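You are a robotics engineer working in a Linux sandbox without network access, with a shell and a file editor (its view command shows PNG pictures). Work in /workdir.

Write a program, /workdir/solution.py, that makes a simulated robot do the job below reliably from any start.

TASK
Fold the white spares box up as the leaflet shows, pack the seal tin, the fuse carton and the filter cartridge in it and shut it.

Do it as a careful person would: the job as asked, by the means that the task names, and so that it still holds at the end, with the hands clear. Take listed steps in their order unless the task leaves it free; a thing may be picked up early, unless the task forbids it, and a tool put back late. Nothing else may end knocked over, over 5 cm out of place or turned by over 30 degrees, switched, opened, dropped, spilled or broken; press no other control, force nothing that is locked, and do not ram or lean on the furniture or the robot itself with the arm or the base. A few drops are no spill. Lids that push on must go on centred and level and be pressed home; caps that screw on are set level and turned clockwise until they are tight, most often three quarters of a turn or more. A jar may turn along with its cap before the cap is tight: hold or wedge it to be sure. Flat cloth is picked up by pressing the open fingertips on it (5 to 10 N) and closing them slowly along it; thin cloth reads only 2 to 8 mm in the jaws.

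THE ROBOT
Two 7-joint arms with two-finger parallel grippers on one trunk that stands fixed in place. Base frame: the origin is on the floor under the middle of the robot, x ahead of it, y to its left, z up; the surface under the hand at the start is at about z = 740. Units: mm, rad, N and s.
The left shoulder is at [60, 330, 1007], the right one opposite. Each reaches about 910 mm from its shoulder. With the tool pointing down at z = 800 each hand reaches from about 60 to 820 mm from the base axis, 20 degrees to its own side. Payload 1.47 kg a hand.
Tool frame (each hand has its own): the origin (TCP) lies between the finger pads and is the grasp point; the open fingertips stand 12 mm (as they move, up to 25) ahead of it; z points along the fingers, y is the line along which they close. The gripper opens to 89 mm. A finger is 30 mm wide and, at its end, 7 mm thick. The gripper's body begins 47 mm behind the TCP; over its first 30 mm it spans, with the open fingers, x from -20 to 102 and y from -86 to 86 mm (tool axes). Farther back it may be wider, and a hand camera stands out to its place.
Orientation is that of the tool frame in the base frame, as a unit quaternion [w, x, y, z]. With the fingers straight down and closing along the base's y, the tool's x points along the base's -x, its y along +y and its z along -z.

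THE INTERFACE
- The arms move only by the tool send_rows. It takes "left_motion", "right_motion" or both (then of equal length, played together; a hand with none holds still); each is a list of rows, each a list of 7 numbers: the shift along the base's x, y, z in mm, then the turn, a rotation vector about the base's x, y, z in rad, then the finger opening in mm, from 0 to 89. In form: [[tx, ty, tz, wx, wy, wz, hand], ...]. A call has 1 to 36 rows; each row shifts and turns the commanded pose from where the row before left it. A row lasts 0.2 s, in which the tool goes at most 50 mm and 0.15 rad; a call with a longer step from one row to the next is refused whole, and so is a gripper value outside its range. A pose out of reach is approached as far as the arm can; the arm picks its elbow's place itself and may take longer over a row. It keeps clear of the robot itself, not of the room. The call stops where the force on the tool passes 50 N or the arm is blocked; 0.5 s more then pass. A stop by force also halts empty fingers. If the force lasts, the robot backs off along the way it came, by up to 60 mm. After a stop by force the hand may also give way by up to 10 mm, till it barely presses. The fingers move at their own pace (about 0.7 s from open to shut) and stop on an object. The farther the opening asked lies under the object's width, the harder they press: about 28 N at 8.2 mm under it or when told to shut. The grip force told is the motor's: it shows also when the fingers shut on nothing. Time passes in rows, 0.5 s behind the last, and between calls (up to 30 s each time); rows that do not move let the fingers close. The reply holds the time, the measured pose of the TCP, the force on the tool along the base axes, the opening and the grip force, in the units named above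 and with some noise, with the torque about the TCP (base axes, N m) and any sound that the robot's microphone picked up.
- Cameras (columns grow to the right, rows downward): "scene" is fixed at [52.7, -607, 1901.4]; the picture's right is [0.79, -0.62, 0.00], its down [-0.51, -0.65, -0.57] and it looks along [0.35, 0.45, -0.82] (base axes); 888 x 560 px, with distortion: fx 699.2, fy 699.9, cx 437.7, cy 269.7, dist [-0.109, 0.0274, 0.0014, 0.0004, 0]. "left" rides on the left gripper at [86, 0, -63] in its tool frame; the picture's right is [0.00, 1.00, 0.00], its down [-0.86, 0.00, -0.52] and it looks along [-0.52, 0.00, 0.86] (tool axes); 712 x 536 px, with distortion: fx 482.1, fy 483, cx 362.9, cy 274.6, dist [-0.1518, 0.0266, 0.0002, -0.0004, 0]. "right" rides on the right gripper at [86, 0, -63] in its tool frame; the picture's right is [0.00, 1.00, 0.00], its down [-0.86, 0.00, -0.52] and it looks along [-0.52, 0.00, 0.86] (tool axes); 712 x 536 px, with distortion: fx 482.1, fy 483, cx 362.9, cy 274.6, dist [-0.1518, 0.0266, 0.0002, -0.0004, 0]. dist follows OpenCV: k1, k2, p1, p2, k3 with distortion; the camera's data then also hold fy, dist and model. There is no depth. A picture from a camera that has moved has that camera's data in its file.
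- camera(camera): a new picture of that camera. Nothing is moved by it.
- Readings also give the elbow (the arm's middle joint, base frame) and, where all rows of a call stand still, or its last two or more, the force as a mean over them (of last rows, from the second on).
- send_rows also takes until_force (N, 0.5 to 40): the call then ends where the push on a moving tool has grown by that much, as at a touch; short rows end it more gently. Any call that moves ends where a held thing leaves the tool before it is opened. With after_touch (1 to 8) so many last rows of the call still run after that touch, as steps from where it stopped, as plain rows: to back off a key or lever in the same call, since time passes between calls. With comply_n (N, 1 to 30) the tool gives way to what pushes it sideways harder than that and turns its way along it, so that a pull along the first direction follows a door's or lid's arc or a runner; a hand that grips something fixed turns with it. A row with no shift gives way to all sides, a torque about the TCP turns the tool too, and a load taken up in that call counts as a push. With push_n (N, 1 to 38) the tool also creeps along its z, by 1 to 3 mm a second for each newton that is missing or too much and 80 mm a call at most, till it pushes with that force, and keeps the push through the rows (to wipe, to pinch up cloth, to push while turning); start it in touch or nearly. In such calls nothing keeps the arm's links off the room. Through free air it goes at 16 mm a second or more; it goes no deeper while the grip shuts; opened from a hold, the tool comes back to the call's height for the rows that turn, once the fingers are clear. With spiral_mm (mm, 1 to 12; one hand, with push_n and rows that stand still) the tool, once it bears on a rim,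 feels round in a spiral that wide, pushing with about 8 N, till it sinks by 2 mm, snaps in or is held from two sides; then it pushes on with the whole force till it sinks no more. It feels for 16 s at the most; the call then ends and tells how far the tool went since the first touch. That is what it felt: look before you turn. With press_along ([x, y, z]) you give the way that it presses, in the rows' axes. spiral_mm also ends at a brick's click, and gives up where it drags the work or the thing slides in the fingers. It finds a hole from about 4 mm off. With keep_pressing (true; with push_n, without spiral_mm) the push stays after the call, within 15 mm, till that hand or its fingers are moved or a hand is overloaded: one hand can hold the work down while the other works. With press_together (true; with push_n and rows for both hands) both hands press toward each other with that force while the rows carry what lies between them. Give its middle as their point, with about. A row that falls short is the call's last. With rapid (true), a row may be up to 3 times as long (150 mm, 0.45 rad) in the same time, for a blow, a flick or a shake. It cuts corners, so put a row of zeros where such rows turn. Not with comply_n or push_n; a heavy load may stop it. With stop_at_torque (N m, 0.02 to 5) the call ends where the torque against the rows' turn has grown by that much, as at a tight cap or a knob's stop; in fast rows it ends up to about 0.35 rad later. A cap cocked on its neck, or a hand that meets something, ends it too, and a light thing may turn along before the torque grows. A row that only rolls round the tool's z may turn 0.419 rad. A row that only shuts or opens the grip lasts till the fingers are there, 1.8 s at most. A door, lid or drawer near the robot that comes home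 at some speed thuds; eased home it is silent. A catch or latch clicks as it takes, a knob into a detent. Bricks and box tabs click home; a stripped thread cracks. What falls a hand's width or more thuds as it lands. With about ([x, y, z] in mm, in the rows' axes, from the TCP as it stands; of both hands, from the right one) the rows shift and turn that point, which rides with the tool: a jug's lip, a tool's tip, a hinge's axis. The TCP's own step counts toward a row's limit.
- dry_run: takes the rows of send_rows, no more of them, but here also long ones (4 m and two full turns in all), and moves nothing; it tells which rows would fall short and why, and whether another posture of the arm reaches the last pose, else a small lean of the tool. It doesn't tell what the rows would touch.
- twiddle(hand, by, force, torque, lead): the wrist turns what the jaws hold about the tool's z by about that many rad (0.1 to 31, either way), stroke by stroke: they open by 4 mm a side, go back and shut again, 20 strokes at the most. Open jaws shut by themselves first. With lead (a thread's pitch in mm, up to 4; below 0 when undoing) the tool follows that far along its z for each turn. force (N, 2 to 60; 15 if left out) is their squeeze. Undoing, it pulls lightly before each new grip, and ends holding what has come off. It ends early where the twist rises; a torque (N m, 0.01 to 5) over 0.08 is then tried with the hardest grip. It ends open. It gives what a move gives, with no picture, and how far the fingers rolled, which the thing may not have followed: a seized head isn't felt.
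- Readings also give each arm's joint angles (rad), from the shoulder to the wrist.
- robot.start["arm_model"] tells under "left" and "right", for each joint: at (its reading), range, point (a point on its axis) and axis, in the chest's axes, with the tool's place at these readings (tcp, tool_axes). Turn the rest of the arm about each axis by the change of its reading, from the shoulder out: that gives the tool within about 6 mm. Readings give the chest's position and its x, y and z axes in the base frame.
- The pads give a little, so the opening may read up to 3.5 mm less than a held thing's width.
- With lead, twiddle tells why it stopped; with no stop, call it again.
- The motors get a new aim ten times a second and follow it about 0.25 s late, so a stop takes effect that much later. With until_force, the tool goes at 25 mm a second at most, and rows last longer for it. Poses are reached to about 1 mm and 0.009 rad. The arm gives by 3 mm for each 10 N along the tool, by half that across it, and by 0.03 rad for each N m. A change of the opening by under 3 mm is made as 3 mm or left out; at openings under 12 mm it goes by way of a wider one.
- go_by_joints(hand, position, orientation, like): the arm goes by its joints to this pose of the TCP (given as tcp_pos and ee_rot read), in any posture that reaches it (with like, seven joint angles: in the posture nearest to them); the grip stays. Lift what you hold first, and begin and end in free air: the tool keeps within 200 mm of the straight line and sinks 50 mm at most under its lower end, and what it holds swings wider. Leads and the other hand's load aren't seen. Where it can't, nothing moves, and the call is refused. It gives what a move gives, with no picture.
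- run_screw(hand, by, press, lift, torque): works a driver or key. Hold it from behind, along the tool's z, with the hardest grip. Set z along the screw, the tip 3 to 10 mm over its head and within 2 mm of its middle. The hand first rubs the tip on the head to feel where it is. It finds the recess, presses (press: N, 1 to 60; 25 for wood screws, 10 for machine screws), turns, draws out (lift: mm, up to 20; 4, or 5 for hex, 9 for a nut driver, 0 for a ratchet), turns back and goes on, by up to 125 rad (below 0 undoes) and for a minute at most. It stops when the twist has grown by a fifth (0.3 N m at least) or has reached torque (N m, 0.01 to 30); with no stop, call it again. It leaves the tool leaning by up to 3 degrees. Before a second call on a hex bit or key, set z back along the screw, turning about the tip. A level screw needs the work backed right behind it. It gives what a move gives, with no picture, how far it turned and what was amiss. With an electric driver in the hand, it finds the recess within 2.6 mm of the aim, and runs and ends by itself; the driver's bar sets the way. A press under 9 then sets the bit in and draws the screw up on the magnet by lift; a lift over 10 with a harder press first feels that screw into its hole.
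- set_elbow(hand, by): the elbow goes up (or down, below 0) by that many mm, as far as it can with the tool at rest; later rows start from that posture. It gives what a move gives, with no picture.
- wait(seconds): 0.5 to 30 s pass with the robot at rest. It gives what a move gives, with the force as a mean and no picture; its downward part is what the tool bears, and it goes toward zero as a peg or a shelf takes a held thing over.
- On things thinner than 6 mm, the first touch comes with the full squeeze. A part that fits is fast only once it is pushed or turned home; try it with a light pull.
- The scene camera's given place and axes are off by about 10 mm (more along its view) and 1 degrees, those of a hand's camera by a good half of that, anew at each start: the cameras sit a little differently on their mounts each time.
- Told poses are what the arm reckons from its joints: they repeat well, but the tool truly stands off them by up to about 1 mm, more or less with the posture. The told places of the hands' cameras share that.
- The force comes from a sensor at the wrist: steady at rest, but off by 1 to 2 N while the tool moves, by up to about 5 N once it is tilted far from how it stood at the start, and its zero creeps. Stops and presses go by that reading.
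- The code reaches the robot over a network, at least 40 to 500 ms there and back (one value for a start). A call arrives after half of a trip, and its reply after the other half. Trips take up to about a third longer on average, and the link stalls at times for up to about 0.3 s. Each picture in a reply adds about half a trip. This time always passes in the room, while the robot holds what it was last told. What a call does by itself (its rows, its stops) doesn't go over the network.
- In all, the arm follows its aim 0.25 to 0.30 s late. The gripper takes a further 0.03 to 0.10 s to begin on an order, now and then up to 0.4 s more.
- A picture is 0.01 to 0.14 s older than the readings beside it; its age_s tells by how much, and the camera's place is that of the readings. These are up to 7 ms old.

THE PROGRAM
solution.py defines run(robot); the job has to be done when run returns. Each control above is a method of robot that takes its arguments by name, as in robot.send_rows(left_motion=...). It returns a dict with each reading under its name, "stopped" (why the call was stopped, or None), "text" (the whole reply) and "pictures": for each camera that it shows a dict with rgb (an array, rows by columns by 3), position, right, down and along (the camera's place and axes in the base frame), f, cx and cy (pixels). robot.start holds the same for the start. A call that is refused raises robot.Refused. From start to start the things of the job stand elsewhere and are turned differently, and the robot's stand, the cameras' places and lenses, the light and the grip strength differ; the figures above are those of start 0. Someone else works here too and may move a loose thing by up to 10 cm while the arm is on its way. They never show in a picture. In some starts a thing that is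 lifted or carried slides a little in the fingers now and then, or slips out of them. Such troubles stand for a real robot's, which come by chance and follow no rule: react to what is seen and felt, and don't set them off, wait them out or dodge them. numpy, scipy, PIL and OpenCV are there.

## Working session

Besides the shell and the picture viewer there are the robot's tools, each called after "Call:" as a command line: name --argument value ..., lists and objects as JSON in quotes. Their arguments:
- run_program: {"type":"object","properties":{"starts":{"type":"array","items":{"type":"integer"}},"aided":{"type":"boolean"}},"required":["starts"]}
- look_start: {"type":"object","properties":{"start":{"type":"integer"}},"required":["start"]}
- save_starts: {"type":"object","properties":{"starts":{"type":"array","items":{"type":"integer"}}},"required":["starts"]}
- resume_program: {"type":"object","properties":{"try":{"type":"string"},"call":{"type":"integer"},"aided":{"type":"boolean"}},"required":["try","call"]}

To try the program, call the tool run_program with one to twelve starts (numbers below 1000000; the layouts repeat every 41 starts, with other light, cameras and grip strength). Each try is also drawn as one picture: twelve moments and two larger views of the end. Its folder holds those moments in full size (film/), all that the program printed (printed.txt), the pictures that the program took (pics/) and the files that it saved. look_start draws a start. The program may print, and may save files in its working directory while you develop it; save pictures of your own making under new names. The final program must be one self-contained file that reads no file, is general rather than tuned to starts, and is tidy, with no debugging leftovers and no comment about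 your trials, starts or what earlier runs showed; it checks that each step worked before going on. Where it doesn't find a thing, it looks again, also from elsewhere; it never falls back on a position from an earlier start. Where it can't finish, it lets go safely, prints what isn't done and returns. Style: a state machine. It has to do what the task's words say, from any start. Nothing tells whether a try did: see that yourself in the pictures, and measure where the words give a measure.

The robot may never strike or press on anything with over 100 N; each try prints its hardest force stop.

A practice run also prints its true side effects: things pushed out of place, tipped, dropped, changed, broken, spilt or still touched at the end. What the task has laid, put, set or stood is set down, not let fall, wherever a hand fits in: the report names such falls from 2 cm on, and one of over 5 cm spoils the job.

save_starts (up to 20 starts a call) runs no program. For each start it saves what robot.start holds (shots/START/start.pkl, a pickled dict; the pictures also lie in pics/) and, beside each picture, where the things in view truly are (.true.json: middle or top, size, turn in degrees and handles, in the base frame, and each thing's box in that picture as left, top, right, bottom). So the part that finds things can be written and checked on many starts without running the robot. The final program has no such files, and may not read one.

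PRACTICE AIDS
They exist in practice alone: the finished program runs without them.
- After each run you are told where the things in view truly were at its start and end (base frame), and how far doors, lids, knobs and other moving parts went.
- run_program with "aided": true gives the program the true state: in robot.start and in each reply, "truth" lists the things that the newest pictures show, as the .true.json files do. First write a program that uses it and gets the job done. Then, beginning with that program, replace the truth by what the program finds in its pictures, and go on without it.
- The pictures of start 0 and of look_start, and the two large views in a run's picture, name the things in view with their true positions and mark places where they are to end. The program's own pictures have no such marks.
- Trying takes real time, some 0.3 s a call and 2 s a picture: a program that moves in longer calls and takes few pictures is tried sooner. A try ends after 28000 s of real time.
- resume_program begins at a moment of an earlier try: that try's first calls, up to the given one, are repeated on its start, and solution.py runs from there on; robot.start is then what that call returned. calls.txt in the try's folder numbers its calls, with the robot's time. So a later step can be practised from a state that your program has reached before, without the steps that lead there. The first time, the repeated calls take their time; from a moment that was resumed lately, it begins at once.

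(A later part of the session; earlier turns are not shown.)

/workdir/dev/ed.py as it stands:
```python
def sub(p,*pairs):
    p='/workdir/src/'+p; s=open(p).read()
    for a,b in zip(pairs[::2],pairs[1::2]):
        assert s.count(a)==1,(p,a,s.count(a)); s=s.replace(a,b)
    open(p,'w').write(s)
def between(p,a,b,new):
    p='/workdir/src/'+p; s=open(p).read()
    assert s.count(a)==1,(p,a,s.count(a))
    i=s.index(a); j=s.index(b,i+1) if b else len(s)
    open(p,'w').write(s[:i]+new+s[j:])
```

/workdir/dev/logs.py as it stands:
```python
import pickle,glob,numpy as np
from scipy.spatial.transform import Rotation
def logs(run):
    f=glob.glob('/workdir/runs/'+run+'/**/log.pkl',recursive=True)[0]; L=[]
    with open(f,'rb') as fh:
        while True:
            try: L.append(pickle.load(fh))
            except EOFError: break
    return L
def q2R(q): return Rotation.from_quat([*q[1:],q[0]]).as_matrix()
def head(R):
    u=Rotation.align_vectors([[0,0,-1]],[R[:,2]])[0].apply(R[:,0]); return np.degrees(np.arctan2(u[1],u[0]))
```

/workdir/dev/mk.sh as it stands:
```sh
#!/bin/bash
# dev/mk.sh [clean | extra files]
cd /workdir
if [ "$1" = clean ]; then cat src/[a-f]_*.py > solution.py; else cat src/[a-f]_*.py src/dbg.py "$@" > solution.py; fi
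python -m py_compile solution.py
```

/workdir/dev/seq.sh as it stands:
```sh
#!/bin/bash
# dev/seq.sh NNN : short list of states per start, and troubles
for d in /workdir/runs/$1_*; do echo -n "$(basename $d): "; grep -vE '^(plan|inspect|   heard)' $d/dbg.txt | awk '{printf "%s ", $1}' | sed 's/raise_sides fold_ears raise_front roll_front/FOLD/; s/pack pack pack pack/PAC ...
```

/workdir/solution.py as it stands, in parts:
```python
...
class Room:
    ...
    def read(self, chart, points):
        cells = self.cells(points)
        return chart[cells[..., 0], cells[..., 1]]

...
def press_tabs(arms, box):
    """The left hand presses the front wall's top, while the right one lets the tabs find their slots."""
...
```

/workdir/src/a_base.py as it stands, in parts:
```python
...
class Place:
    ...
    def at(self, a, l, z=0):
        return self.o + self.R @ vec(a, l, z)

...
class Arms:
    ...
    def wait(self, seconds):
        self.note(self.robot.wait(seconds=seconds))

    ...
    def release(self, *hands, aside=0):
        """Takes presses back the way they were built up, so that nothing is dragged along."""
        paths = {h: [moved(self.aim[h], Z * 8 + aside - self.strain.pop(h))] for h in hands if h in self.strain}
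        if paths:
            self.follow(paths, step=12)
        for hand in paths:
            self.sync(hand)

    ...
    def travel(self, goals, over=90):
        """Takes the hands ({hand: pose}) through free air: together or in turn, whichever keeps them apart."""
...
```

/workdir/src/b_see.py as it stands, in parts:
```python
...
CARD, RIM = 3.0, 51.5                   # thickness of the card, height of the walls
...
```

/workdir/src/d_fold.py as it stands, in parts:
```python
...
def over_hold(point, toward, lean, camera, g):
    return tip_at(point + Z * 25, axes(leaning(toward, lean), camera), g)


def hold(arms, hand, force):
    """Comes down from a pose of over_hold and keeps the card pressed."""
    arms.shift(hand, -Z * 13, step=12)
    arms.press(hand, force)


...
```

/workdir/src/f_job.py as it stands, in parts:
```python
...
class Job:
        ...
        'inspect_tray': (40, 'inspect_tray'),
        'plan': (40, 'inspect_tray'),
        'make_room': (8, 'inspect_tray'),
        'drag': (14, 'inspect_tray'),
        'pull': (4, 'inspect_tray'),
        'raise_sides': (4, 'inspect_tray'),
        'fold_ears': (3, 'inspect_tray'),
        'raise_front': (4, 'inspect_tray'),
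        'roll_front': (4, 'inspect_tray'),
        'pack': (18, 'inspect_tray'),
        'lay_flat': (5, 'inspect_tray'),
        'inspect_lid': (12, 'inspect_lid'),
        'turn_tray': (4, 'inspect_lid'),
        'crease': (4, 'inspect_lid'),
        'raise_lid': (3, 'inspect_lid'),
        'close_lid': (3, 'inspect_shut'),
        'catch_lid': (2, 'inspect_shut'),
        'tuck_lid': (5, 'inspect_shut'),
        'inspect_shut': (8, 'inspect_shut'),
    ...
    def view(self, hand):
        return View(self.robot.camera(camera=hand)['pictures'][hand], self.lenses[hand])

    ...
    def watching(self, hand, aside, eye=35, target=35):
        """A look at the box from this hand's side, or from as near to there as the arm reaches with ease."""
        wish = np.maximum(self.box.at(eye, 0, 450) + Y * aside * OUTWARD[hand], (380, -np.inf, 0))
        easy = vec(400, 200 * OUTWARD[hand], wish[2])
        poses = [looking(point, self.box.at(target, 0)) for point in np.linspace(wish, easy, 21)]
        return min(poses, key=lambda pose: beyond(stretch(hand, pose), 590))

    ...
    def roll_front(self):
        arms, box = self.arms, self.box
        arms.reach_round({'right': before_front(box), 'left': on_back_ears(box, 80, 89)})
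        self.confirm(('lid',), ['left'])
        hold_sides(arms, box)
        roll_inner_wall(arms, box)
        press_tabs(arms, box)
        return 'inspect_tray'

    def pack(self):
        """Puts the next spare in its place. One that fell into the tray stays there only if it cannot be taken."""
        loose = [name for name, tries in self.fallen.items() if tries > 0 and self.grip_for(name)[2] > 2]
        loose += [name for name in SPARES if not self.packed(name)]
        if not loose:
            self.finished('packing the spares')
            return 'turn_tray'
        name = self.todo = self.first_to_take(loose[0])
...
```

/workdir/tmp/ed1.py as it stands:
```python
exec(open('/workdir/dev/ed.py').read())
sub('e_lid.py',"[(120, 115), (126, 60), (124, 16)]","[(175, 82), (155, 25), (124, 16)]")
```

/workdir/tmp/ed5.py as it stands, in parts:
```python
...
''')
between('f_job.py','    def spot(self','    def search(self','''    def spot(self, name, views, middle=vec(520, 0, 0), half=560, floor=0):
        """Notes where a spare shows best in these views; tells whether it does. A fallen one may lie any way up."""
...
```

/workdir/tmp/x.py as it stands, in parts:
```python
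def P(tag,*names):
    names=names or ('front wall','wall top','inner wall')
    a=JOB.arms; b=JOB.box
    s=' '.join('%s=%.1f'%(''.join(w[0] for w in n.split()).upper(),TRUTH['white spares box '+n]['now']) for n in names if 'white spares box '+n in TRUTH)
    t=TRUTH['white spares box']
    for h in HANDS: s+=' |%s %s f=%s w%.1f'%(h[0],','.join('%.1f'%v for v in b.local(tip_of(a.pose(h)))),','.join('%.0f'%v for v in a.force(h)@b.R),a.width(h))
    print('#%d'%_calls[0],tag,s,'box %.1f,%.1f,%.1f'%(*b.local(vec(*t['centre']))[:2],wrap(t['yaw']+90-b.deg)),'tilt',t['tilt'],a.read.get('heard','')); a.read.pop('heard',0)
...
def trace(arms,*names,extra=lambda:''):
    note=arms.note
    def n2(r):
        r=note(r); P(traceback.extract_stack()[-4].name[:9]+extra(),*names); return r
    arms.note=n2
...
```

```bash
cd /workdir && for r in 111_start947 107_start878 101_start832 105_start849 101_start339; do echo $r; c=$(grep "heard #.*click" runs/$r/dbg.txt | head -1 | grep -o "#[0-9]*" | tr -d '#'); python dev/log.py $r $((c-2)) $((c+2)) both | cut -c1-150; done
```

```text
111_start947
179 t342 press_tabs.press |l -62,51,64 f=-2,0,36 w0.0 |r -63,-24,10 f=-0,-0,-0 w16.5   | 
180 t343 press_tabs.shift |l -62,51,64 f=-2,0,36 w0.0 |r -62,-24,10 f=0,1,-0 w9.6   | IW=107 WT=73
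181 t345 press_tabs.shift |l -61,51,63 f=-1,1,36 w0.0 |r -62,-24,10 f=-0,-0,-0 w17.2  click, click | IW=96 LS=89 RS=89 WT=84
182 t347 roll_front.press_tabs |l -61,51,63 f=-0,1,35 w0.0 |r -63,-24,75 f=-0,0,-0 w32.3   | 
183 t348 press_tabs.release |l -68,51,76 f=-0,0,0 w0.0 |r -63,-24,74 f=-0,0,-1 w32.3   | IW=95 @503,99,-2
107_start878
210 t409 press_tabs.press |l -63,52,63 f=-1,2,33 w0.0 |r -63,-25,11 f=0,-0,-0 w17.1   | 
211 t411 press_tabs.shift |l -62,52,63 f=-1,2,35 w0.0 |r -62,-26,10 f=2,-2,-0 w9.3   | WT=72
212 t413 press_tabs.shift |l -62,52,63 f=0,2,35 w0.0 |r -62,-26,10 f=0,-0,-0 w17.1  click, click | IW=97 LS=89 RS=89 WT=82
213 t414 roll_front.press_tabs |l -61,52,63 f=0,2,35 w0.0 |r -63,-26,74 f=-0,0,-1 w32.5   | 
214 t416 press_tabs.release |l -67,50,80 f=2,1,-0 w0.0 |r -63,-25,74 f=-0,0,-0 w32.5   | LBE=85 WT=83
101_start832
198 t398 press_tabs.press |l -63,52,64 f=-0,-1,36 w0.0 |r -62,-25,12 f=1,0,-1 w17.6   | 
199 t399 press_tabs.shift |l -63,52,64 f=0,-0,36 w0.0 |r -62,-25,11 f=1,0,1 w9.2   | IW=108 LS=88 RS=88 WT=72 TILT1
200 t401 press_tabs.shift |l -62,52,63 f=1,1,36 w0.0 |r -63,-25,11 f=-1,-1,-1 w17.1  click, click | IW=97 LS=89 RS=89 WT=82
201 t404 roll_front.press_tabs |l -62,52,63 f=1,1,35 w0.0 |r -63,-25,74 f=-0,-1,-1 w31.9   | IW=96 WT=83
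202 t405 press_tabs.release |l -68,51,80 f=1,0,-0 w0.0 |r -63,-24,74 f=-1,-0,-1 w31.9   | @456,126,-1
105_start849
194 t401 press_tabs.press |l -61,51,64 f=-0,-0,36 w0.0 |r -62,-25,12 f=3,2,2 w17.1   | 
195 t403 press_tabs.shift |l -61,52,64 f=-1,1,34 w0.0 |r -62,-25,11 f=-1,-1,4 w9.5   | IW=105 LS=89 RS=89 WT=75
196 t405 press_tabs.shift |l -61,52,63 f=1,-0,34 w0.0 |r -62,-24,9 f=0,0,1 w17.1  click, click | IW=97 WT=83 @455,119,0
197 t407 roll_front.press_tabs |l -61,52,63 f=1,-0,35 w0.0 |r -63,-24,74 f=0,1,1 w32.5   | 
198 t409 press_tabs.release |l -67,50,80 f=1,1,2 w0.0 |r -63,-24,74 f=0,1,1 w32.5   | WT=82 @451,120,0
101_start339
180 t366 press_tabs.press |l -62,52,64 f=-1,-4,35 w0.0 |r -62,-24,12 f=1,-1,-0 w16.7   | FW=89 IW=103 LFE=90 RFE=90 WT=71
181 t367 press_tabs.shift |l -62,52,64 f=-0,-3,35 w0.0 |r -63,-24,11 f=2,0,-0 w9.1   | FW=90 IW=109 RBE=84 @497,36,0
182 t369 press_tabs.shift |l -62,52,63 f=0,-3,35 w0.0 |r -63,-24,11 f=0,-0,-0 w17.1  click, click | IW=97 LS=89 RS=89 WT=82 TILT1
183 t371 roll_front.press_tabs |l -62,52,63 f=1,-3,34 w0.0 |r -64,-25,76 f=0,-1,-0 w31.9   | 
184 t372 press_tabs.release |l -69,54,75 f=0,-1,-1 w0.0 |r -64,-25,75 f=0,-0,-0 w31.9   | @493,38,0
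```

```bash
cd /workdir && cat > tmp/e.py <<'E'
@only
def e(self,arms,box):
    self.view('left'); P('start')
    arms.travel({'right': over_hold(box.at(-62, 0, RIM), box.A, 0, box.A, 50), 'left': self.watching('left', 280)})
    trace(arms)
    hold(arms,'right',36)
    arms.release('right'); arms.wait(3); arms.wait(20)
E
X="tmp/x.py tmp/e.py" python dev/res.py 105_start825 186 pack && echo ok
```

```text
ok
```

Call:
resume_program --try "105_start825" --call 186 --aided true

```text
start 825: the program ran to its end; ended at 384 s after 10 calls; force stops 0; side effects: none; picture: runs/116_start825/film.png
truly, at the start (base frame, mm): white spares box middle [455.0, 99.0, 741.0], turned -98.0 degrees; seal tin middle [652.0, -258.0, 750.0], turned 94.0 degrees; white spares box inside top [457.0, 99.0, 743.0], turned -98.0 degrees; fuse carton middle [421.0, -93.0, 750.0], turned 115.0 degrees; filter cartridge middle [389.0, -227.0, 750.0], turned 43.0 degrees; white spares box front wall middle [364.0, 111.0, 741.0], turned to -0.0 degrees (shut 90.0, open 0.0); white spares box wall top middle [335.0, 115.0, 741.0], turned to -0.0 degrees (shut 90.0, open 0.0); white spares box inner wall middle [307.0, 119.0, 741.0], turned to -0.0 degrees (shut 90.0, open 0.0); white spares box left front ear middle [378.0, 217.0, 741.0], turned to -0.0 degrees (shut 90.0, open 0.0); white spares box right front ear middle [349.0, 5.0, 741.0], turned to -0.0 degrees (shut 90.0, open 0.0); white spares box left side middle [470.0, 205.0, 741.0], turned to -0.0 degrees (shut 90.0, open 0.0); white spares box right side middle [441.0, -7.0, 741.0], turned to -0.0 degrees (shut 90.0, open 0.0); white spares box back wall middle [547.0, 87.0, 741.0], turned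 to -0.0 degrees (shut 90.0, open 0.0); white spares box left back ear middle [561.0, 193.0, 741.0], turned to 0.0 degrees (shut 90.0, open 0.0); white spares box right back ear middle [532.0, -19.0, 741.0], turned to 0.0 degrees (shut 90.0, open 0.0); worn seal middle [472.0, 338.0, 745.0], turned 90.0 degrees
truly, at the end (base frame, mm): white spares box middle [494.0, 100.0, 742.0], turned -92.0 degrees; seal tin middle [652.0, -258.0, 750.0], turned 94.0 degrees; white spares box inside top [495.0, 100.0, 743.0], turned -92.0 degrees; fuse carton middle [421.0, -93.0, 750.0], turned 115.0 degrees; filter cartridge middle [389.0, -227.0, 750.0], turned 43.0 degrees; white spares box wall top middle [430.0, 102.0, 793.0], turned to 87.0 degrees (shut 90.0, open 0.0); white spares box inner wall middle [434.0, 102.0, 768.0], turned to 92.2 degrees (shut 90.0, open 0.0); white spares box front wall middle [427.0, 102.0, 767.0], turned to 89.4 degrees (shut 90.0, open 0.0); white spares box left side middle [497.0, 181.0, 767.0], turned to 89.2 degrees (shut 90.0, open 0.0); white spares box right side middle [490.0, 18.0, 767.0], turned to 89.2 degrees (shut 90.0, open 0.0); white spares box left back ear middle [561.0, 150.0, 768.0], turned to 86.3 degrees (shut 90.0, open 0.0); white spares box right back ear middle [557.0, 43.0, 768.0], turned to 83.9 degrees (shut 90.0, open 0.0); white spares box back wall middle [586.0, 96.0, 742.0], turned to -0.2 degrees (shut 90.0, open 0.0); worn seal middle [472.0, 338.0, 745.0], turned 90.0 degrees; white spares box lid middle [673.0, 92.0, 742.0], turned to 0.2 degrees (shut 90.0, open 0.0); white spares box left lid wing middle [680.0, 188.0, 742.0], turned to 0.0 degrees (shut 90.0, open 0.0)
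truly, parts that move: white spares box front wall turns from 90 (shut) to 0 (open) degrees: -0 at the start, -0 to 90.5 on the way, 89.4 at the end; white spares box wall top turns from 90 (shut) to 0 (open) degrees: -0 at the start, -0 to 88.3 on the way, 87 at the end; white spares box inner wall turns from 90 (shut) to 0 (open) degrees: -0 at the start, -0 to 98.5 on the way, 92.2 at the end; white spares box left front ear turns from 90 (shut) to 0 (open) degrees: -0 at the start, -0 to -0 on the way, -0 at the end; white spares box right front ear turns from 90 (shut) to 0 (open) degrees: -0 at the start, -0 to -0 on the way, -0 at the end; white spares box left side turns from 90 (shut) to 0 (open) degrees: -0 at the start, -0 to 89.2 on the way, 89.2 at the end; white spares box right side turns from 90 (shut) to 0 (open) degrees: -0 at the start, -0 to 89.2 on the way, 89.2 at the end; white spares box back wall turns from 90 (shut) to 0 (open) degrees: -0 at the start, -0.3 to -0 on the way, -0.2 at the end
```

```bash
cd /workdir && sed 's/|l [^|]*//' runs/116_start825/dbg.txt | cut -c1-120
```

```text
#1 start FW=89.5 WT=80.6 IW=98.5 |r -75.9,-95.3,340.0 f=0,0,-0 w88.8 box -1.6,-0.7,-0.1 tilt 0 
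#3 go FW=89.5 WT=80.6 IW=98.5 |r -61.9,0.2,63.3 f=0,0,0 w49.6 box -1.6,-0.7,-0.1 tilt 0 
#4 e FW=90.5 WT=83.3 IW=96.6 |r -60.3,1.3,52.8 f=-3,-6,23 w51.5 box -0.6,-0.6,-0.1 tilt 0 
#5 e FW=90.5 WT=87.6 IW=92.6 |r -60.5,0.6,52.3 f=-2,-7,35 w53.1 box -0.6,-0.6,-0.1 tilt 0 
#6 e FW=90.5 WT=88.3 IW=92.0 |r -60.2,-0.2,52.1 f=-1,-3,34 w52.8 box -0.6,-0.6,-0.1 tilt 0 
#7 release FW=89.4 WT=87.0 IW=92.2 |r -63.1,-0.9,53.4 f=0,0,1 w48.8 box -1.6,-0.7,0.9 tilt 0 
#8 release FW=89.4 WT=87.0 IW=92.2 |r -57.1,7.2,81.9 f=0,-0,0 w48.3 box -1.6,-0.7,0.9 tilt 0 
#9 go FW=89.4 WT=87.0 IW=92.2 |r -57.1,7.3,81.7 f=0,0,0 w48.3 box -1.6,-0.7,0.9 tilt 0 
#10 go FW=89.4 WT=87.0 IW=92.2 |r -57.1,7.3,81.7 f=0,0,0 w48.3 box -1.6,-0.7,0.9 tilt 0 
```

```bash
cd /workdir && python - <<'E'
exec(open('/workdir/dev/ed.py').read())
sub('f_job.py', """        press_tabs(arms, box)
        return 'inspect_tray'
""", """        press_tabs(arms, box)
        return 'level_front' if 'click' in arms.heard else 'inspect_tray'

    def level_front(self):
        \"\"\"The tabs click before they are fully home: two fingertips across the wall's top press it level.\"\"\"
        above = over_hold(self.box.at(-65, 0, RIM), self.box.A, 0, self.box.A, 50)
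        self.arms.travel({'right': above, 'left': self.watching('left', 280)})
        hold(self.arms, 'right', 36)
        return 'inspect_tray'
""", """        'roll_front': (4, 'inspect_tray'),
""", """        'roll_front': (4, 'inspect_tray'),
        'level_front': (4, 'inspect_tray'),
""")
E
sed -i 's/raise_front roll_front\//raise_front roll_front level_front\//' dev/seq.sh; dev/mk.sh && grep -n "level_front" solution.py
```

```text
1177:        'level_front': (4, 'inspect_tray'),
1573:        return 'level_front' if 'click' in arms.heard else 'inspect_tray'
1575:    def level_front(self):
```

Call:
run_program --starts '[958,959,960,962,963,964,965,967,968,969,971,972]' --aided true

```text
start 958: the program ran to its end; ended at 616 s after 325 calls; force stops 0; side effects: none; picture: runs/117_start958/film.png
truly, at the start (base frame, mm): white spares box middle [441.0, 52.0, 741.0], turned -100.0 degrees; seal tin middle [482.0, -196.0, 750.0], turned 169.0 degrees; white spares box inside top [443.0, 51.0, 743.0], turned -100.0 degrees; fuse carton middle [320.0, -130.0, 750.0], turned 36.0 degrees; filter cartridge middle [574.0, -186.0, 750.0], turned 169.0 degrees; white spares box left side middle [461.0, 157.0, 741.0], turned to -0.0 degrees (shut 90.0, open 0.0); white spares box left back ear middle [551.0, 140.0, 741.0], turned to 0.0 degrees (shut 90.0, open 0.0); white spares box back wall middle [532.0, 35.0, 741.0], turned to -0.0 degrees (shut 90.0, open 0.0); white spares box left front ear middle [370.0, 174.0, 741.0], turned to -0.0 degrees (shut 90.0, open 0.0); knurled piston nut middle [492.0, 413.0, 872.0], turned -90.0 degrees; follower plate middle [492.0, 413.0, 858.0], turned 90.0 degrees; white spares box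 front wall middle [350.0, 68.0, 741.0], turned to -0.0 degrees (shut 90.0, open 0.0); worn seal middle [512.0, 288.0, 745.0], turned 90.0 degrees; new seal middle [492.0, 413.0, 847.0], turned 90.0 degrees; worn seal middle [422.0, 288.0, 745.0], turned 90.0 degrees; white spares box left lid wing middle [638.0, 113.0, 741.0], turned to 0.0 degrees (shut 90.0, open 0.0)
truly, at the end (base frame, mm): white spares box middle [465.0, -68.0, 741.0], turned 1.0 degrees; white spares box inside top [465.0, -66.0, 743.0], turned 1.0 degrees; knurled piston nut middle [492.0, 413.0, 872.0], turned -90.0 degrees; follower plate middle [492.0, 413.0, 858.0], turned 90.0 degrees; new seal middle [492.0, 413.0, 847.0], turned 90.0 degrees; guide ring middle [492.0, 413.0, 834.0], turned 90.0 degrees; new seal middle [492.0, 413.0, 820.0], turned 90.0 degrees; worn seal middle [422.0, 288.0, 745.0], turned 90.0 degrees; scrap tray middle [492.0, 553.0, 754.0], turned -90.0 degrees; worn seal middle [512.0, 288.0, 745.0], turned 90.0 degrees; grease tub middle [232.0, -620.0, 764.0], turned -90.0 degrees; white spares box wall top middle [466.0, -131.0, 792.0], turned to 91.1 degrees (shut 90.0, open 0.0)
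truly, parts that move: white spares box left side turns from 90 (shut) to 0 (open) degrees: -0 at the start, -0.1 to 146 on the way, 89.4 at the end; white spares box left back ear turns from 90 (shut) to 0 (open) degrees: 0 at the start, -24.5 to 164.2 on the way, 89.4 at the end; white spares box back wall turns from 90 (shut) to 0 (open) degrees: -0 at the start, -0.6 to 90.5 on the way, 87.5 at the end; white spares box left front ear turns from 90 (shut) to 0 (open) degrees: -0 at the start, -24.5 to 155.5 on the way, 89.6 at the end; white spares box front wall turns from 90 (shut) to 0 (open) degrees: -0 at the start, -0.1 to 90.5 on the way, 89.4 at the end; white spares box left lid wing turns from 90 (shut) to 0 (open) degrees: 0 at the start, 0 to 172 on the way, 97.2 at the end; white spares box right side turns from 90 (shut) to 0 (open) degrees: -0 at the start, -0 to 146.3 on the way, 89.6 at the end; white spares box right back ear turns from 90 (shut) to 0 (open) degrees: 0 at the start, -25.4 to 162.4 on the way, 89.4 at the end
The box is folded, packed and shut.

start 959: the program ran to its end; ended at 658 s after 324 calls; force stops 0; side effects: none; picture: runs/117_start959/film.png
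truly, at the start (base frame, mm): white spares box middle [522.0, 93.0, 741.0], turned -85.0 degrees; seal tin middle [495.0, -168.0, 750.0], turned 32.0 degrees; white spares box inside top [524.0, 93.0, 743.0], turned -85.0 degrees; fuse carton middle [384.0, -198.0, 750.0], turned -92.0 degrees; filter cartridge middle [567.0, -125.0, 750.0], turned -179.0 degrees; white spares box front wall middle [430.0, 85.0, 741.0], turned to -0.0 degrees (shut 90.0, open 0.0); white spares box wall top middle [402.0, 82.0, 741.0], turned to -0.0 degrees (shut 90.0, open 0.0); white spares box left front ear middle [420.0, 191.0, 741.0], turned to -0.0 degrees (shut 90.0, open 0.0); white spares box inner wall middle [373.0, 79.0, 741.0], turned to -0.0 degrees (shut 90.0, open 0.0); white spares box left side middle [512.0, 200.0, 741.0], turned to -0.0 degrees (shut 90.0, open 0.0); white spares box right front ear middle [440.0, -22.0, 741.0], turned to -0.0 degrees (shut 90.0, open 0.0); white spares box right side middle [532.0, -14.0, 741.0], turned to -0.0 degrees (shut 90.0, open 0.0); white spares box back wall middle [614.0, 101.0, 741.0], turned to -0.0 degrees (shut 90.0, open 0.0); white spares box left back ear middle [604.0, 208.0, 741.0], turned to 0.0 degrees (shut 90.0, open 0.0); white spares box right back ear middle [623.0, -5.0, 741.0], turned to 0.0 degrees (shut 90.0, open 0.0); worn seal middle [422.0, 388.0, 745.0], turned 90.0 degrees
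truly, at the end (base frame, mm): white spares box middle [469.0, 21.0, 741.0], turned -1.0 degrees; knurled piston nut middle [492.0, 513.0, 872.0], turned -90.0 degrees; follower plate middle [492.0, 513.0, 858.0], turned 90.0 degrees; new seal middle [492.0, 513.0, 847.0], turned 90.0 degrees; guide ring middle [492.0, 513.0, 834.0], turned 90.0 degrees; new seal middle [492.0, 513.0, 820.0], turned 90.0 degrees; worn seal middle [422.0, 388.0, 745.0], turned 90.0 degrees; grease tub middle [232.0, -520.0, 764.0], turned -90.0 degrees; worn seal middle [512.0, 388.0, 745.0], turned 90.0 degrees; care caddy middle [412.0, -645.0, 750.0], turned -90.0 degrees; oil bottle middle [232.0, -668.0, 785.0], turned -90.0 degrees; scrap tray middle [492.0, 653.0, 754.0], turned -90.0 degrees
truly, parts that move: white spares box front wall turns from 90 (shut) to 0 (open) degrees: -0 at the start, -0.1 to 90.7 on the way, 89.5 at the end; white spares box wall top turns from 90 (shut) to 0 (open) degrees: -0 at the start, -0 to 88 on the way, 84.7 at the end; white spares box left front ear turns from 90 (shut) to 0 (open) degrees: -0 at the start, -26.1 to 154 on the way, 89.6 at the end; white spares box inner wall turns from 90 (shut) to 0 (open) degrees: -0 at the start, -0 to 132.1 on the way, 95.3 at the end; white spares box left side turns from 90 (shut) to 0 (open) degrees: -0 at the start, -0 to 146.6 on the way, 89.2 at the end; white spares box right front ear turns from 90 (shut) to 0 (open) degrees: -0 at the start, -24.4 to 155.1 on the way, 89.6 at the end; white spares box right side turns from 90 (shut) to 0 (open) degrees: -0 at the start, -0 to 146 on the way, 89.6 at the end; white spares box back wall turns from 90 (shut) to 0 (open) degrees: -0 at the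 start, -0.6 to 90.5 on the way, 87.5 at the end
The box is folded, packed and shut.

start 960: the program ran to its end; ended at 807 s after 379 calls; force stops 0; side effects: none; picture: runs/117_start960/film.png
truly, at the start (base frame, mm): white spares box middle [484.0, 144.0, 741.0], turned -72.0 degrees; seal tin middle [492.0, -67.0, 750.0], turned 102.0 degrees; white spares box inside top [485.0, 145.0, 743.0], turned -72.0 degrees; fuse carton middle [338.0, -28.0, 750.0], turned -45.0 degrees; filter cartridge middle [581.0, -60.0, 750.0], turned 153.0 degrees; white spares box right front ear middle [428.0, 14.0, 741.0], turned to -0.0 degrees (shut 90.0, open 0.0); white spares box left front ear middle [363.0, 218.0, 741.0], turned to -0.0 degrees (shut 90.0, open 0.0); white spares box right side middle [516.0, 42.0, 741.0], turned to -0.0 degrees (shut 90.0, open 0.0); white spares box left side middle [451.0, 246.0, 741.0], turned to -0.0 degrees (shut 90.0, open 0.0); knurled piston nut middle [492.0, 513.0, 872.0], turned -90.0 degrees; worn seal middle [422.0, 388.0, 745.0], turned 90.0 degrees; follower plate middle [492.0, 513.0, 858.0], turned 90.0 degrees; white spares box front wall middle [396.0, 116.0, 741.0], turned to -0.0 degrees (shut 90.0, open 0.0); new seal middle [492.0, 513.0, 847.0], turned 90.0 degrees; white spares box wall top middle [368.0, 108.0, 741.0], turned to -0.0 degrees (shut 90.0, open 0.0); white spares box left back ear middle [539.0, 274.0, 741.0], turned to 0.0 degrees (shut 90.0, open 0.0)
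truly, at the end (base frame, mm): white spares box middle [466.0, 21.0, 741.0], turned 1.0 degrees; knurled piston nut middle [492.0, 513.0, 872.0], turned -90.0 degrees; follower plate middle [492.0, 513.0, 858.0], turned 90.0 degrees; new seal middle [492.0, 513.0, 847.0], turned 90.0 degrees; guide ring middle [492.0, 513.0, 834.0], turned 90.0 degrees; new seal middle [492.0, 513.0, 820.0], turned 90.0 degrees; worn seal middle [422.0, 388.0, 745.0], turned 90.0 degrees; grease tub middle [232.0, -520.0, 764.0], turned -90.0 degrees; worn seal middle [512.0, 388.0, 745.0], turned 90.0 degrees; care caddy middle [412.0, -645.0, 750.0], turned -90.0 degrees; oil bottle middle [232.0, -668.0, 785.0], turned -90.0 degrees; scrap tray middle [492.0, 653.0, 754.0], turned -90.0 degrees
truly, parts that move: white spares box right front ear turns from 90 (shut) to 0 (open) degrees: -0 at the start, -22.1 to 154.5 on the way, 89.6 at the end; white spares box left front ear turns from 90 (shut) to 0 (open) degrees: -0 at the start, -25.9 to 153.9 on the way, 89.6 at the end; white spares box right side turns from 90 (shut) to 0 (open) degrees: -0 at the start, -0 to 145.1 on the way, 90.3 at the end; white spares box left side turns from 90 (shut) to 0 (open) degrees: -0 at the start, -0 to 146.5 on the way, 90 at the end; white spares box front wall turns from 90 (shut) to 0 (open) degrees: -0 at the start, -0.1 to 90.5 on the way, 89.4 at the end; white spares box wall top turns from 90 (shut) to 0 (open) degrees: -0 at the start, -0 to 94.2 on the way, 91.1 at the end; white spares box left back ear turns from 90 (shut) to 0 (open) degrees: 0 at the start, -25.9 to 162.7 on the way, 89.5 at the end; white spares box back wall turns from 90 (shut) to 0 (open) degrees: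 -0 at the start, -0.7 to 90.5 on the way, 87.6 at the end
The box is folded, packed and shut.

start 962: the program ran to its end; ended at 648 s after 339 calls; force stops 0; side effects: none; picture: runs/117_start962/film.png
truly, at the start (base frame, mm): white spares box middle [497.0, 161.0, 741.0], turned -103.0 degrees; seal tin middle [528.0, -171.0, 750.0], turned 33.0 degrees; white spares box inside top [498.0, 161.0, 743.0], turned -103.0 degrees; fuse carton middle [404.0, -10.0, 750.0], turned -161.0 degrees; filter cartridge middle [637.0, -87.0, 750.0], turned 172.0 degrees; white spares box front wall middle [406.0, 181.0, 741.0], turned to -0.0 degrees (shut 90.0, open 0.0); white spares box wall top middle [378.0, 188.0, 741.0], turned to -0.0 degrees (shut 90.0, open 0.0); white spares box inner wall middle [351.0, 194.0, 741.0], turned to -0.0 degrees (shut 90.0, open 0.0); white spares box right front ear middle [383.0, 77.0, 741.0], turned to -0.0 degrees (shut 90.0, open 0.0); white spares box left front ear middle [430.0, 286.0, 741.0], turned to -0.0 degrees (shut 90.0, open 0.0); white spares box right side middle [473.0, 57.0, 741.0], turned to -0.0 degrees (shut 90.0, open 0.0); white spares box right back ear middle [563.0, 37.0, 741.0], turned to 0.0 degrees (shut 90.0, open 0.0); white spares box left side middle [520.0, 266.0, 741.0], turned to -0.0 degrees (shut 90.0, open 0.0); white spares box back wall middle [587.0, 141.0, 741.0], turned to -0.0 degrees (shut 90.0, open 0.0); white spares box right lid wing middle [654.0, 28.0, 741.0], turned to 0.0 degrees (shut 90.0, open 0.0); white spares box left back ear middle [609.0, 246.0, 741.0], turned to 0.0 degrees (shut 90.0, open 0.0)
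truly, at the end (base frame, mm): white spares box middle [507.0, 22.0, 741.0], turned -1.0 degrees; knurled piston nut middle [592.0, 513.0, 872.0], turned -90.0 degrees; follower plate middle [592.0, 513.0, 858.0], turned 90.0 degrees; new seal middle [592.0, 513.0, 847.0], turned 90.0 degrees; grease tub middle [332.0, -520.0, 764.0], turned -90.0 degrees; guide ring middle [592.0, 513.0, 834.0], turned 90.0 degrees; new seal middle [592.0, 513.0, 820.0], turned 90.0 degrees; worn seal middle [522.0, 388.0, 745.0], turned 90.0 degrees; oil bottle middle [332.0, -668.0, 785.0], turned -90.0 degrees; care caddy middle [512.0, -645.0, 750.0], turned -90.0 degrees; worn seal middle [612.0, 388.0, 745.0], turned 90.0 degrees
truly, parts that move: white spares box front wall turns from 90 (shut) to 0 (open) degrees: -0 at the start, -0.1 to 90.5 on the way, 89.4 at the end; white spares box wall top turns from 90 (shut) to 0 (open) degrees: -0 at the start, -0 to 90.6 on the way, 88.8 at the end; white spares box inner wall turns from 90 (shut) to 0 (open) degrees: -0 at the start, -0 to 109.3 on the way, 90.5 at the end; white spares box right front ear turns from 90 (shut) to 0 (open) degrees: -0 at the start, -21.7 to 155.7 on the way, 89.6 at the end; white spares box left front ear turns from 90 (shut) to 0 (open) degrees: -0 at the start, -25.8 to 154 on the way, 89.6 at the end; white spares box right side turns from 90 (shut) to 0 (open) degrees: -0 at the start, -0.1 to 144.9 on the way, 90.2 at the end; white spares box right back ear turns from 90 (shut) to 0 (open) degrees: 0 at the start, -21.7 to 164.8 on the way, 89.5 at the end; white spares box left side turns from 90 (shut) to 0 (open) degrees: -0 at the start, -0 to 146.4 on the way, 89.3 at the end
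The box is folded, packed and shut.

start 963: the program ran to its end; ended at 747 s after 420 calls; force stops 0; side effects: none; picture: runs/117_start963/film.png
truly, at the start (base frame, mm): white spares box middle [580.0, 123.0, 741.0], turned 66.0 degrees; seal tin middle [670.0, -108.0, 750.0], turned -144.0 degrees; white spares box inside top [578.0, 124.0, 743.0], turned 66.0 degrees; fuse carton middle [466.0, -79.0, 750.0], turned -24.0 degrees; filter cartridge middle [434.0, -173.0, 750.0], turned -100.0 degrees; white spares box right lid wing middle [453.0, 285.0, 741.0], turned to 0.0 degrees (shut 90.0, open 0.0); white spares box right back ear middle [540.0, 258.0, 741.0], turned to 0.0 degrees (shut 90.0, open 0.0); white spares box lid middle [416.0, 197.0, 741.0], turned to -0.0 degrees (shut 90.0, open 0.0); white spares box back wall middle [496.0, 161.0, 741.0], turned to -0.0 degrees (shut 90.0, open 0.0); white spares box lid flap middle [341.0, 230.0, 741.0], turned to 0.0 degrees (shut 90.0, open 0.0); worn seal middle [472.0, 388.0, 745.0], turned 90.0 degrees; white spares box right side middle [624.0, 221.0, 741.0], turned to -0.0 degrees (shut 90.0, open 0.0); white spares box left lid wing middle [374.0, 110.0, 741.0], turned to 0.0 degrees (shut 90.0, open 0.0); worn seal middle [562.0, 388.0, 745.0], turned 90.0 degrees; white spares box left back ear middle [452.0, 63.0, 741.0], turned to 0.0 degrees (shut 90.0, open 0.0); knurled piston nut middle [542.0, 513.0, 872.0], turned -90.0 degrees
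truly, at the end (base frame, mm): white spares box middle [472.0, 21.0, 741.0], turned -1.0 degrees; follower plate middle [542.0, 513.0, 858.0], turned 90.0 degrees; new seal middle [542.0, 513.0, 847.0], turned 90.0 degrees; guide ring middle [542.0, 513.0, 834.0], turned 90.0 degrees; new seal middle [542.0, 513.0, 820.0], turned 90.0 degrees; grease tub middle [282.0, -520.0, 764.0], turned -90.0 degrees; worn seal middle [472.0, 388.0, 745.0], turned 90.0 degrees; worn seal middle [562.0, 388.0, 745.0], turned 90.0 degrees; care caddy middle [462.0, -645.0, 750.0], turned -90.0 degrees; oil bottle middle [282.0, -668.0, 785.0], turned -90.0 degrees
truly, parts that move: white spares box right lid wing turns from 90 (shut) to 0 (open) degrees: 0 at the start, 0 to 172 on the way, 98.4 at the end; white spares box right back ear turns from 90 (shut) to 0 (open) degrees: 0 at the start, -22.9 to 162.7 on the way, 89.4 at the end; white spares box lid turns from 90 (shut) to 0 (open) degrees: -0 at the start, -0.1 to 92.5 on the way, 92.5 at the end; white spares box back wall turns from 90 (shut) to 0 (open) degrees: -0 at the start, -0.3 to 90.5 on the way, 87.6 at the end; white spares box lid flap turns from 90 (shut) to 0 (open) degrees: 0 at the start, -0.1 to 103.4 on the way, 87 at the end; white spares box right side turns from 90 (shut) to 0 (open) degrees: -0 at the start, -0 to 145.4 on the way, 89.3 at the end; white spares box left lid wing turns from 90 (shut) to 0 (open) degrees: 0 at the start, 0 to 172 on the way, 97.2 at the end; white spares box left back ear turns from 90 (shut) to 0 (open) degrees: 0 at the start, -23.1 to 160.6 on the way, 89.4 at the end
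The box is folded, packed and shut.

start 964: the program ran to its end; ended at 764 s after 342 calls; force stops 0; side effects: none; picture: runs/117_start964/film.png
truly, at the start (base frame, mm): white spares box middle [385.0, 100.0, 741.0], turned -88.0 degrees; seal tin middle [424.0, -128.0, 750.0], turned -60.0 degrees; white spares box inside top [387.0, 100.0, 743.0], turned -88.0 degrees; fuse carton middle [331.0, -146.0, 750.0], turned -96.0 degrees; filter cartridge middle [520.0, -154.0, 750.0], turned 75.0 degrees; white spares box left back ear middle [473.0, 211.0, 741.0], turned to 0.0 degrees (shut 90.0, open 0.0); white spares box back wall middle [478.0, 104.0, 741.0], turned to -0.0 degrees (shut 90.0, open 0.0); white spares box left lid wing middle [564.0, 204.0, 741.0], turned to 0.0 degrees (shut 90.0, open 0.0); white spares box lid middle [565.0, 108.0, 741.0], turned to -0.0 degrees (shut 90.0, open 0.0); white spares box left side middle [381.0, 207.0, 741.0], turned to -0.0 degrees (shut 90.0, open 0.0); box leaflet middle [749.0, -278.0, 873.0], turned -87.0 degrees; white spares box right back ear middle [481.0, -3.0, 741.0], turned to 0.0 degrees (shut 90.0, open 0.0); white spares box lid flap middle [647.0, 111.0, 741.0], turned to 0.0 degrees (shut 90.0, open 0.0); white spares box right lid wing middle [571.0, 12.0, 741.0], turned to 0.0 degrees (shut 90.0, open 0.0); worn seal middle [512.0, 338.0, 745.0], turned 90.0 degrees; worn seal middle [422.0, 338.0, 745.0], turned 90.0 degrees
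truly, at the end (base frame, mm): white spares box middle [459.0, -19.0, 741.0], turned 0.0 degrees; knurled piston nut middle [492.0, 463.0, 872.0], turned -90.0 degrees; follower plate middle [492.0, 463.0, 858.0], turned 90.0 degrees; new seal middle [492.0, 463.0, 847.0], turned 90.0 degrees; guide ring middle [492.0, 463.0, 834.0], turned 90.0 degrees; new seal middle [492.0, 463.0, 820.0], turned 90.0 degrees; worn seal middle [422.0, 338.0, 745.0], turned 90.0 degrees; worn seal middle [512.0, 338.0, 745.0], turned 90.0 degrees; grease tub middle [232.0, -570.0, 764.0], turned -90.0 degrees; scrap tray middle [492.0, 603.0, 754.0], turned -90.0 degrees; care caddy middle [412.0, -695.0, 750.0], turned -90.0 degrees
truly, parts that move: white spares box left back ear turns from 90 (shut) to 0 (open) degrees: 0 at the start, -26.2 to 162.1 on the way, 89.4 at the end; white spares box back wall turns from 90 (shut) to 0 (open) degrees: -0 at the start, -0.6 to 90.5 on the way, 87.6 at the end; white spares box left lid wing turns from 90 (shut) to 0 (open) degrees: 0 at the start, 0 to 172 on the way, 97.7 at the end; white spares box lid turns from 90 (shut) to 0 (open) degrees: -0 at the start, -0.1 to 92.5 on the way, 92.5 at the end; white spares box left side turns from 90 (shut) to 0 (open) degrees: -0 at the start, -0 to 146.6 on the way, 89.6 at the end; white spares box right back ear turns from 90 (shut) to 0 (open) degrees: 0 at the start, -24.1 to 163.3 on the way, 89.5 at the end; white spares box lid flap turns from 90 (shut) to 0 (open) degrees: 0 at the start, 0 to 102.4 on the way, 87.2 at the end; white spares box right lid wing turns from 90 (shut) to 0 (open) degrees: 0 at the start, 0 to 172 on the way, 99.2 at the end
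The box is folded, packed and shut.

start 965: the program ran to its end; ended at 732 s after 367 calls; force stops 0; side effects: none; picture: runs/117_start965/film.png
truly, at the start (base frame, mm): white spares box middle [522.0, 235.0, 741.0], turned -76.0 degrees; seal tin middle [445.0, 22.0, 750.0], turned 89.0 degrees; white spares box inside top [523.0, 235.0, 743.0], turned -76.0 degrees; fuse carton middle [370.0, 33.0, 750.0], turned -85.0 degrees; filter cartridge middle [557.0, 28.0, 750.0], turned -153.0 degrees; white spares box wall top middle [404.0, 205.0, 741.0], turned to -0.0 degrees (shut 90.0, open 0.0); white spares box front wall middle [432.0, 212.0, 741.0], turned to -0.0 degrees (shut 90.0, open 0.0); white spares box inner wall middle [376.0, 198.0, 741.0], turned to -0.0 degrees (shut 90.0, open 0.0); white spares box left front ear middle [406.0, 316.0, 741.0], turned to -0.0 degrees (shut 90.0, open 0.0); white spares box right front ear middle [458.0, 109.0, 741.0], turned to -0.0 degrees (shut 90.0, open 0.0); white spares box left side middle [495.0, 339.0, 741.0], turned to -0.0 degrees (shut 90.0, open 0.0); white spares box right side middle [548.0, 131.0, 741.0], turned to -0.0 degrees (shut 90.0, open 0.0); box leaflet middle [831.0, -119.0, 873.0], turned -89.0 degrees; white spares box back wall middle [611.0, 257.0, 741.0], turned to -0.0 degrees (shut 90.0, open 0.0); white spares box right back ear middle [637.0, 153.0, 741.0], turned to 0.0 degrees (shut 90.0, open 0.0); white spares box left back ear middle [585.0, 361.0, 741.0], turned to 0.0 degrees (shut 90.0, open 0.0)
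truly, at the end (base frame, mm): white spares box middle [469.0, 22.0, 741.0], turned 0.0 degrees; grease tub middle [282.0, -420.0, 764.0], turned -90.0 degrees; oil bottle middle [282.0, -568.0, 785.0], turned -90.0 degrees; care caddy middle [462.0, -545.0, 750.0], turned -90.0 degrees; purple nozzle brush middle [282.0, -675.0, 793.0], turned -90.0 degrees
truly, parts that move: white spares box wall top turns from 90 (shut) to 0 (open) degrees: -0 at the start, -0 to 97.2 on the way, 90.9 at the end; white spares box front wall turns from 90 (shut) to 0 (open) degrees: -0 at the start, -0.1 to 90.5 on the way, 89.4 at the end; white spares box inner wall turns from 90 (shut) to 0 (open) degrees: -0 at the start, -0 to 110.1 on the way, 88.3 at the end; white spares box left front ear turns from 90 (shut) to 0 (open) degrees: -0 at the start, -25.8 to 153.2 on the way, 89.6 at the end; white spares box right front ear turns from 90 (shut) to 0 (open) degrees: -0 at the start, -23.2 to 151.2 on the way, 89.6 at the end; white spares box left side turns from 90 (shut) to 0 (open) degrees: -0 at the start, -0 to 146.4 on the way, 89.4 at the end; white spares box right side turns from 90 (shut) to 0 (open) degrees: -0 at the start, -0.1 to 145.5 on the way, 90.2 at the end; white spares box back wall turns from 90 (shut) to 0 (open) degrees: -0 at the start, -0.5 to 90.5 on the way, 87.6 at the end
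The box is folded, packed and shut.

start 967: the program ran to its end; ended at 729 s after 341 calls; force stops 0; side effects: none; picture: runs/117_start967/film.png
truly, at the start (base frame, mm): white spares box middle [420.0, 84.0, 741.0], turned -108.0 degrees; seal tin middle [620.0, -193.0, 750.0], turned 154.0 degrees; white spares box inside top [422.0, 84.0, 743.0], turned -108.0 degrees; fuse carton middle [512.0, -194.0, 750.0], turned -94.0 degrees; filter cartridge middle [378.0, -111.0, 750.0], turned 116.0 degrees; white spares box left side middle [454.0, 186.0, 741.0], turned to -0.0 degrees (shut 90.0, open 0.0); white spares box back wall middle [508.0, 56.0, 741.0], turned to -0.0 degrees (shut 90.0, open 0.0); white spares box left back ear middle [541.0, 157.0, 741.0], turned to 0.0 degrees (shut 90.0, open 0.0); white spares box front wall middle [333.0, 113.0, 741.0], turned to -0.0 degrees (shut 90.0, open 0.0); white spares box left front ear middle [366.0, 215.0, 741.0], turned to -0.0 degrees (shut 90.0, open 0.0); white spares box wall top middle [305.0, 122.0, 741.0], turned to -0.0 degrees (shut 90.0, open 0.0); white spares box right side middle [387.0, -18.0, 741.0], turned to -0.0 degrees (shut 90.0, open 0.0); white spares box right back ear middle [475.0, -46.0, 741.0], turned to 0.0 degrees (shut 90.0, open 0.0); white spares box lid middle [591.0, 29.0, 741.0], turned to -0.0 degrees (shut 90.0, open 0.0); white spares box inner wall middle [278.0, 131.0, 741.0], turned to -0.0 degrees (shut 90.0, open 0.0); white spares box left lid wing middle [624.0, 119.0, 741.0], turned to 0.0 degrees (shut 90.0, open 0.0)
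truly, at the end (base frame, mm): white spares box middle [465.0, 20.0, 741.0], turned 0.0 degrees; knurled piston nut middle [542.0, 513.0, 872.0], turned -90.0 degrees; follower plate middle [542.0, 512.0, 858.0], turned 90.0 degrees; new seal middle [542.0, 512.0, 847.0], turned 90.0 degrees; guide ring middle [542.0, 512.0, 834.0], turned 90.0 degrees; new seal middle [542.0, 512.0, 820.0], turned 90.0 degrees; grease tub middle [282.0, -520.0, 764.0], turned -90.0 degrees; worn seal middle [472.0, 388.0, 745.0], turned 90.0 degrees; worn seal middle [562.0, 388.0, 745.0], turned 90.0 degrees; care caddy middle [462.0, -645.0, 750.0], turned -90.0 degrees; oil bottle middle [282.0, -668.0, 785.0], turned -90.0 degrees
truly, parts that move: white spares box left side turns from 90 (shut) to 0 (open) degrees: -0 at the start, -0 to 146.5 on the way, 89.5 at the end; white spares box back wall turns from 90 (shut) to 0 (open) degrees: -0 at the start, -0.6 to 90.5 on the way, 87.6 at the end; white spares box left back ear turns from 90 (shut) to 0 (open) degrees: 0 at the start, -26 to 163.3 on the way, 89.4 at the end; white spares box front wall turns from 90 (shut) to 0 (open) degrees: -0 at the start, -0.1 to 90.5 on the way, 89.4 at the end; white spares box left front ear turns from 90 (shut) to 0 (open) degrees: -0 at the start, -26 to 154.8 on the way, 89.6 at the end; white spares box wall top turns from 90 (shut) to 0 (open) degrees: -0 at the start, -0 to 97.5 on the way, 91.5 at the end; white spares box right side turns from 90 (shut) to 0 (open) degrees: -0 at the start, -0.1 to 144.8 on the way, 89.6 at the end; white spares box right back ear turns from 90 (shut) to 0 (open) degrees: 0 at the start, -21.3 to 162.4 on the way, 89.4 at the end
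The box is folded, packed and shut.

start 968: the program ran to its end; ended at 713 s after 357 calls; force stops 1, the hardest at 50 N; side effects: none; picture: runs/117_start968/film.png
truly, at the start (base frame, mm): white spares box middle [493.0, 204.0, 741.0], turned -87.0 degrees; seal tin middle [540.0, -88.0, 750.0], turned -86.0 degrees; white spares box inside top [495.0, 205.0, 743.0], turned -87.0 degrees; fuse carton middle [493.0, -12.0, 750.0], turned -80.0 degrees; filter cartridge middle [471.0, -177.0, 750.0], turned 157.0 degrees; white spares box front wall middle [401.0, 200.0, 741.0], turned to -0.0 degrees (shut 90.0, open 0.0); white spares box wall top middle [372.0, 198.0, 741.0], turned to -0.0 degrees (shut 90.0, open 0.0); white spares box inner wall middle [344.0, 197.0, 741.0], turned to -0.0 degrees (shut 90.0, open 0.0); white spares box left front ear middle [395.0, 306.0, 741.0], turned to -0.0 degrees (shut 90.0, open 0.0); white spares box right front ear middle [407.0, 93.0, 741.0], turned to -0.0 degrees (shut 90.0, open 0.0); white spares box left side middle [488.0, 311.0, 741.0], turned to -0.0 degrees (shut 90.0, open 0.0); white spares box right side middle [499.0, 97.0, 741.0], turned to -0.0 degrees (shut 90.0, open 0.0); white spares box back wall middle [585.0, 209.0, 741.0], turned to -0.0 degrees (shut 90.0, open 0.0); white spares box left back ear middle [579.0, 316.0, 741.0], turned to 0.0 degrees (shut 90.0, open 0.0); white spares box right back ear middle [591.0, 102.0, 741.0], turned to 0.0 degrees (shut 90.0, open 0.0); worn seal middle [522.0, 438.0, 745.0], turned 90.0 degrees
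truly, at the end (base frame, mm): grease tub middle [332.0, -470.0, 764.0], turned -90.0 degrees; knurled piston nut middle [592.0, 563.0, 872.0], turned -90.0 degrees; follower plate middle [592.0, 563.0, 858.0], turned 90.0 degrees; new seal middle [592.0, 563.0, 847.0], turned 90.0 degrees; guide ring middle [592.0, 563.0, 834.0], turned 90.0 degrees; new seal middle [592.0, 563.0, 820.0], turned 90.0 degrees; oil bottle middle [332.0, -618.0, 785.0], turned -90.0 degrees; worn seal middle [522.0, 438.0, 745.0], turned 90.0 degrees; care caddy middle [512.0, -595.0, 750.0], turned -90.0 degrees; worn seal middle [612.0, 438.0, 745.0], turned 90.0 degrees
truly, parts that move: white spares box front wall turns from 90 (shut) to 0 (open) degrees: -0 at the start, -0.1 to 90.5 on the way, 89.4 at the end; white spares box wall top turns from 90 (shut) to 0 (open) degrees: -0 at the start, -0 to 97.5 on the way, 88.7 at the end; white spares box inner wall turns from 90 (shut) to 0 (open) degrees: -0 at the start, -0.1 to 110.2 on the way, 90.8 at the end; white spares box left front ear turns from 90 (shut) to 0 (open) degrees: -0 at the start, -25.2 to 152 on the way, 89.6 at the end; white spares box right front ear turns from 90 (shut) to 0 (open) degrees: -0 at the start, -22.7 to 157.9 on the way, 89.6 at the end; white spares box left side turns from 90 (shut) to 0 (open) degrees: -0 at the start, -0 to 146.2 on the way, 89.3 at the end; white spares box right side turns from 90 (shut) to 0 (open) degrees: -0 at the start, -0.1 to 145.4 on the way, 90.2 at the end; white spares box back wall turns from 90 (shut) to 0 (open) degrees: -0 at the start, -0.6 to 90.5 on the way, 87.5 at the end
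The box is folded, packed and shut.

start 969: the program ran to its end; ended at 725 s after 350 calls; force stops 0; side effects: none; picture: runs/117_start969/film.png
truly, at the start (base frame, mm): white spares box middle [539.0, 55.0, 741.0], turned -92.0 degrees; seal tin middle [623.0, -129.0, 750.0], turned 12.0 degrees; white spares box inside top [541.0, 55.0, 743.0], turned -92.0 degrees; fuse carton middle [494.0, -146.0, 750.0], turned -100.0 degrees; filter cartridge middle [582.0, -306.0, 750.0], turned 65.0 degrees; white spares box left front ear middle [451.0, 166.0, 741.0], turned to -0.0 degrees (shut 90.0, open 0.0); white spares box left side middle [543.0, 163.0, 741.0], turned to -0.0 degrees (shut 90.0, open 0.0); worn seal middle [522.0, 288.0, 745.0], turned 90.0 degrees; white spares box front wall middle [447.0, 59.0, 741.0], turned to -0.0 degrees (shut 90.0, open 0.0); knurled piston nut middle [592.0, 413.0, 872.0], turned -90.0 degrees; white spares box wall top middle [418.0, 60.0, 741.0], turned to -0.0 degrees (shut 90.0, open 0.0); white spares box left back ear middle [635.0, 159.0, 741.0], turned to 0.0 degrees (shut 90.0, open 0.0); follower plate middle [592.0, 413.0, 858.0], turned 90.0 degrees; white spares box inner wall middle [390.0, 61.0, 741.0], turned to -0.0 degrees (shut 90.0, open 0.0); worn seal middle [612.0, 288.0, 745.0], turned 90.0 degrees; new seal middle [592.0, 413.0, 847.0], turned 90.0 degrees
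truly, at the end (base frame, mm): white spares box middle [512.0, -69.0, 741.0], turned 0.0 degrees; white spares box inside top [512.0, -67.0, 743.0], turned 0.0 degrees; knurled piston nut middle [592.0, 413.0, 872.0], turned -90.0 degrees; follower plate middle [592.0, 413.0, 858.0], turned 90.0 degrees; new seal middle [592.0, 413.0, 847.0], turned 90.0 degrees; guide ring middle [592.0, 413.0, 834.0], turned 90.0 degrees; new seal middle [592.0, 413.0, 820.0], turned 90.0 degrees; grease tub middle [332.0, -620.0, 764.0], turned -90.0 degrees; worn seal middle [522.0, 288.0, 745.0], turned 90.0 degrees; scrap tray middle [592.0, 553.0, 754.0], turned -90.0 degrees
truly, parts that move: white spares box left front ear turns from 90 (shut) to 0 (open) degrees: -0 at the start, -24 to 153.2 on the way, 89.6 at the end; white spares box left side turns from 90 (shut) to 0 (open) degrees: -0 at the start, -0 to 145.8 on the way, 89.3 at the end; white spares box front wall turns from 90 (shut) to 0 (open) degrees: -0 at the start, -0.1 to 90.5 on the way, 89.4 at the end; white spares box wall top turns from 90 (shut) to 0 (open) degrees: -0 at the start, -0.1 to 91.3 on the way, 89.2 at the end; white spares box left back ear turns from 90 (shut) to 0 (open) degrees: 0 at the start, -23.9 to 162.3 on the way, 89.4 at the end; white spares box inner wall turns from 90 (shut) to 0 (open) degrees: -0 at the start, -0 to 110.2 on the way, 90.1 at the end; white spares box right front ear turns from 90 (shut) to 0 (open) degrees: -0 at the start, -23.1 to 155.6 on the way, 89.6 at the end; white spares box right side turns from 90 (shut) to 0 (open) degrees: -0 at the start, -0 to 145.4 on the way, 89.8 at the end
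The box is folded, packed and shut.

start 971: the program ran to its end; ended at 624 s after 333 calls; force stops 0; side effects: none; picture: runs/117_start971/film.png
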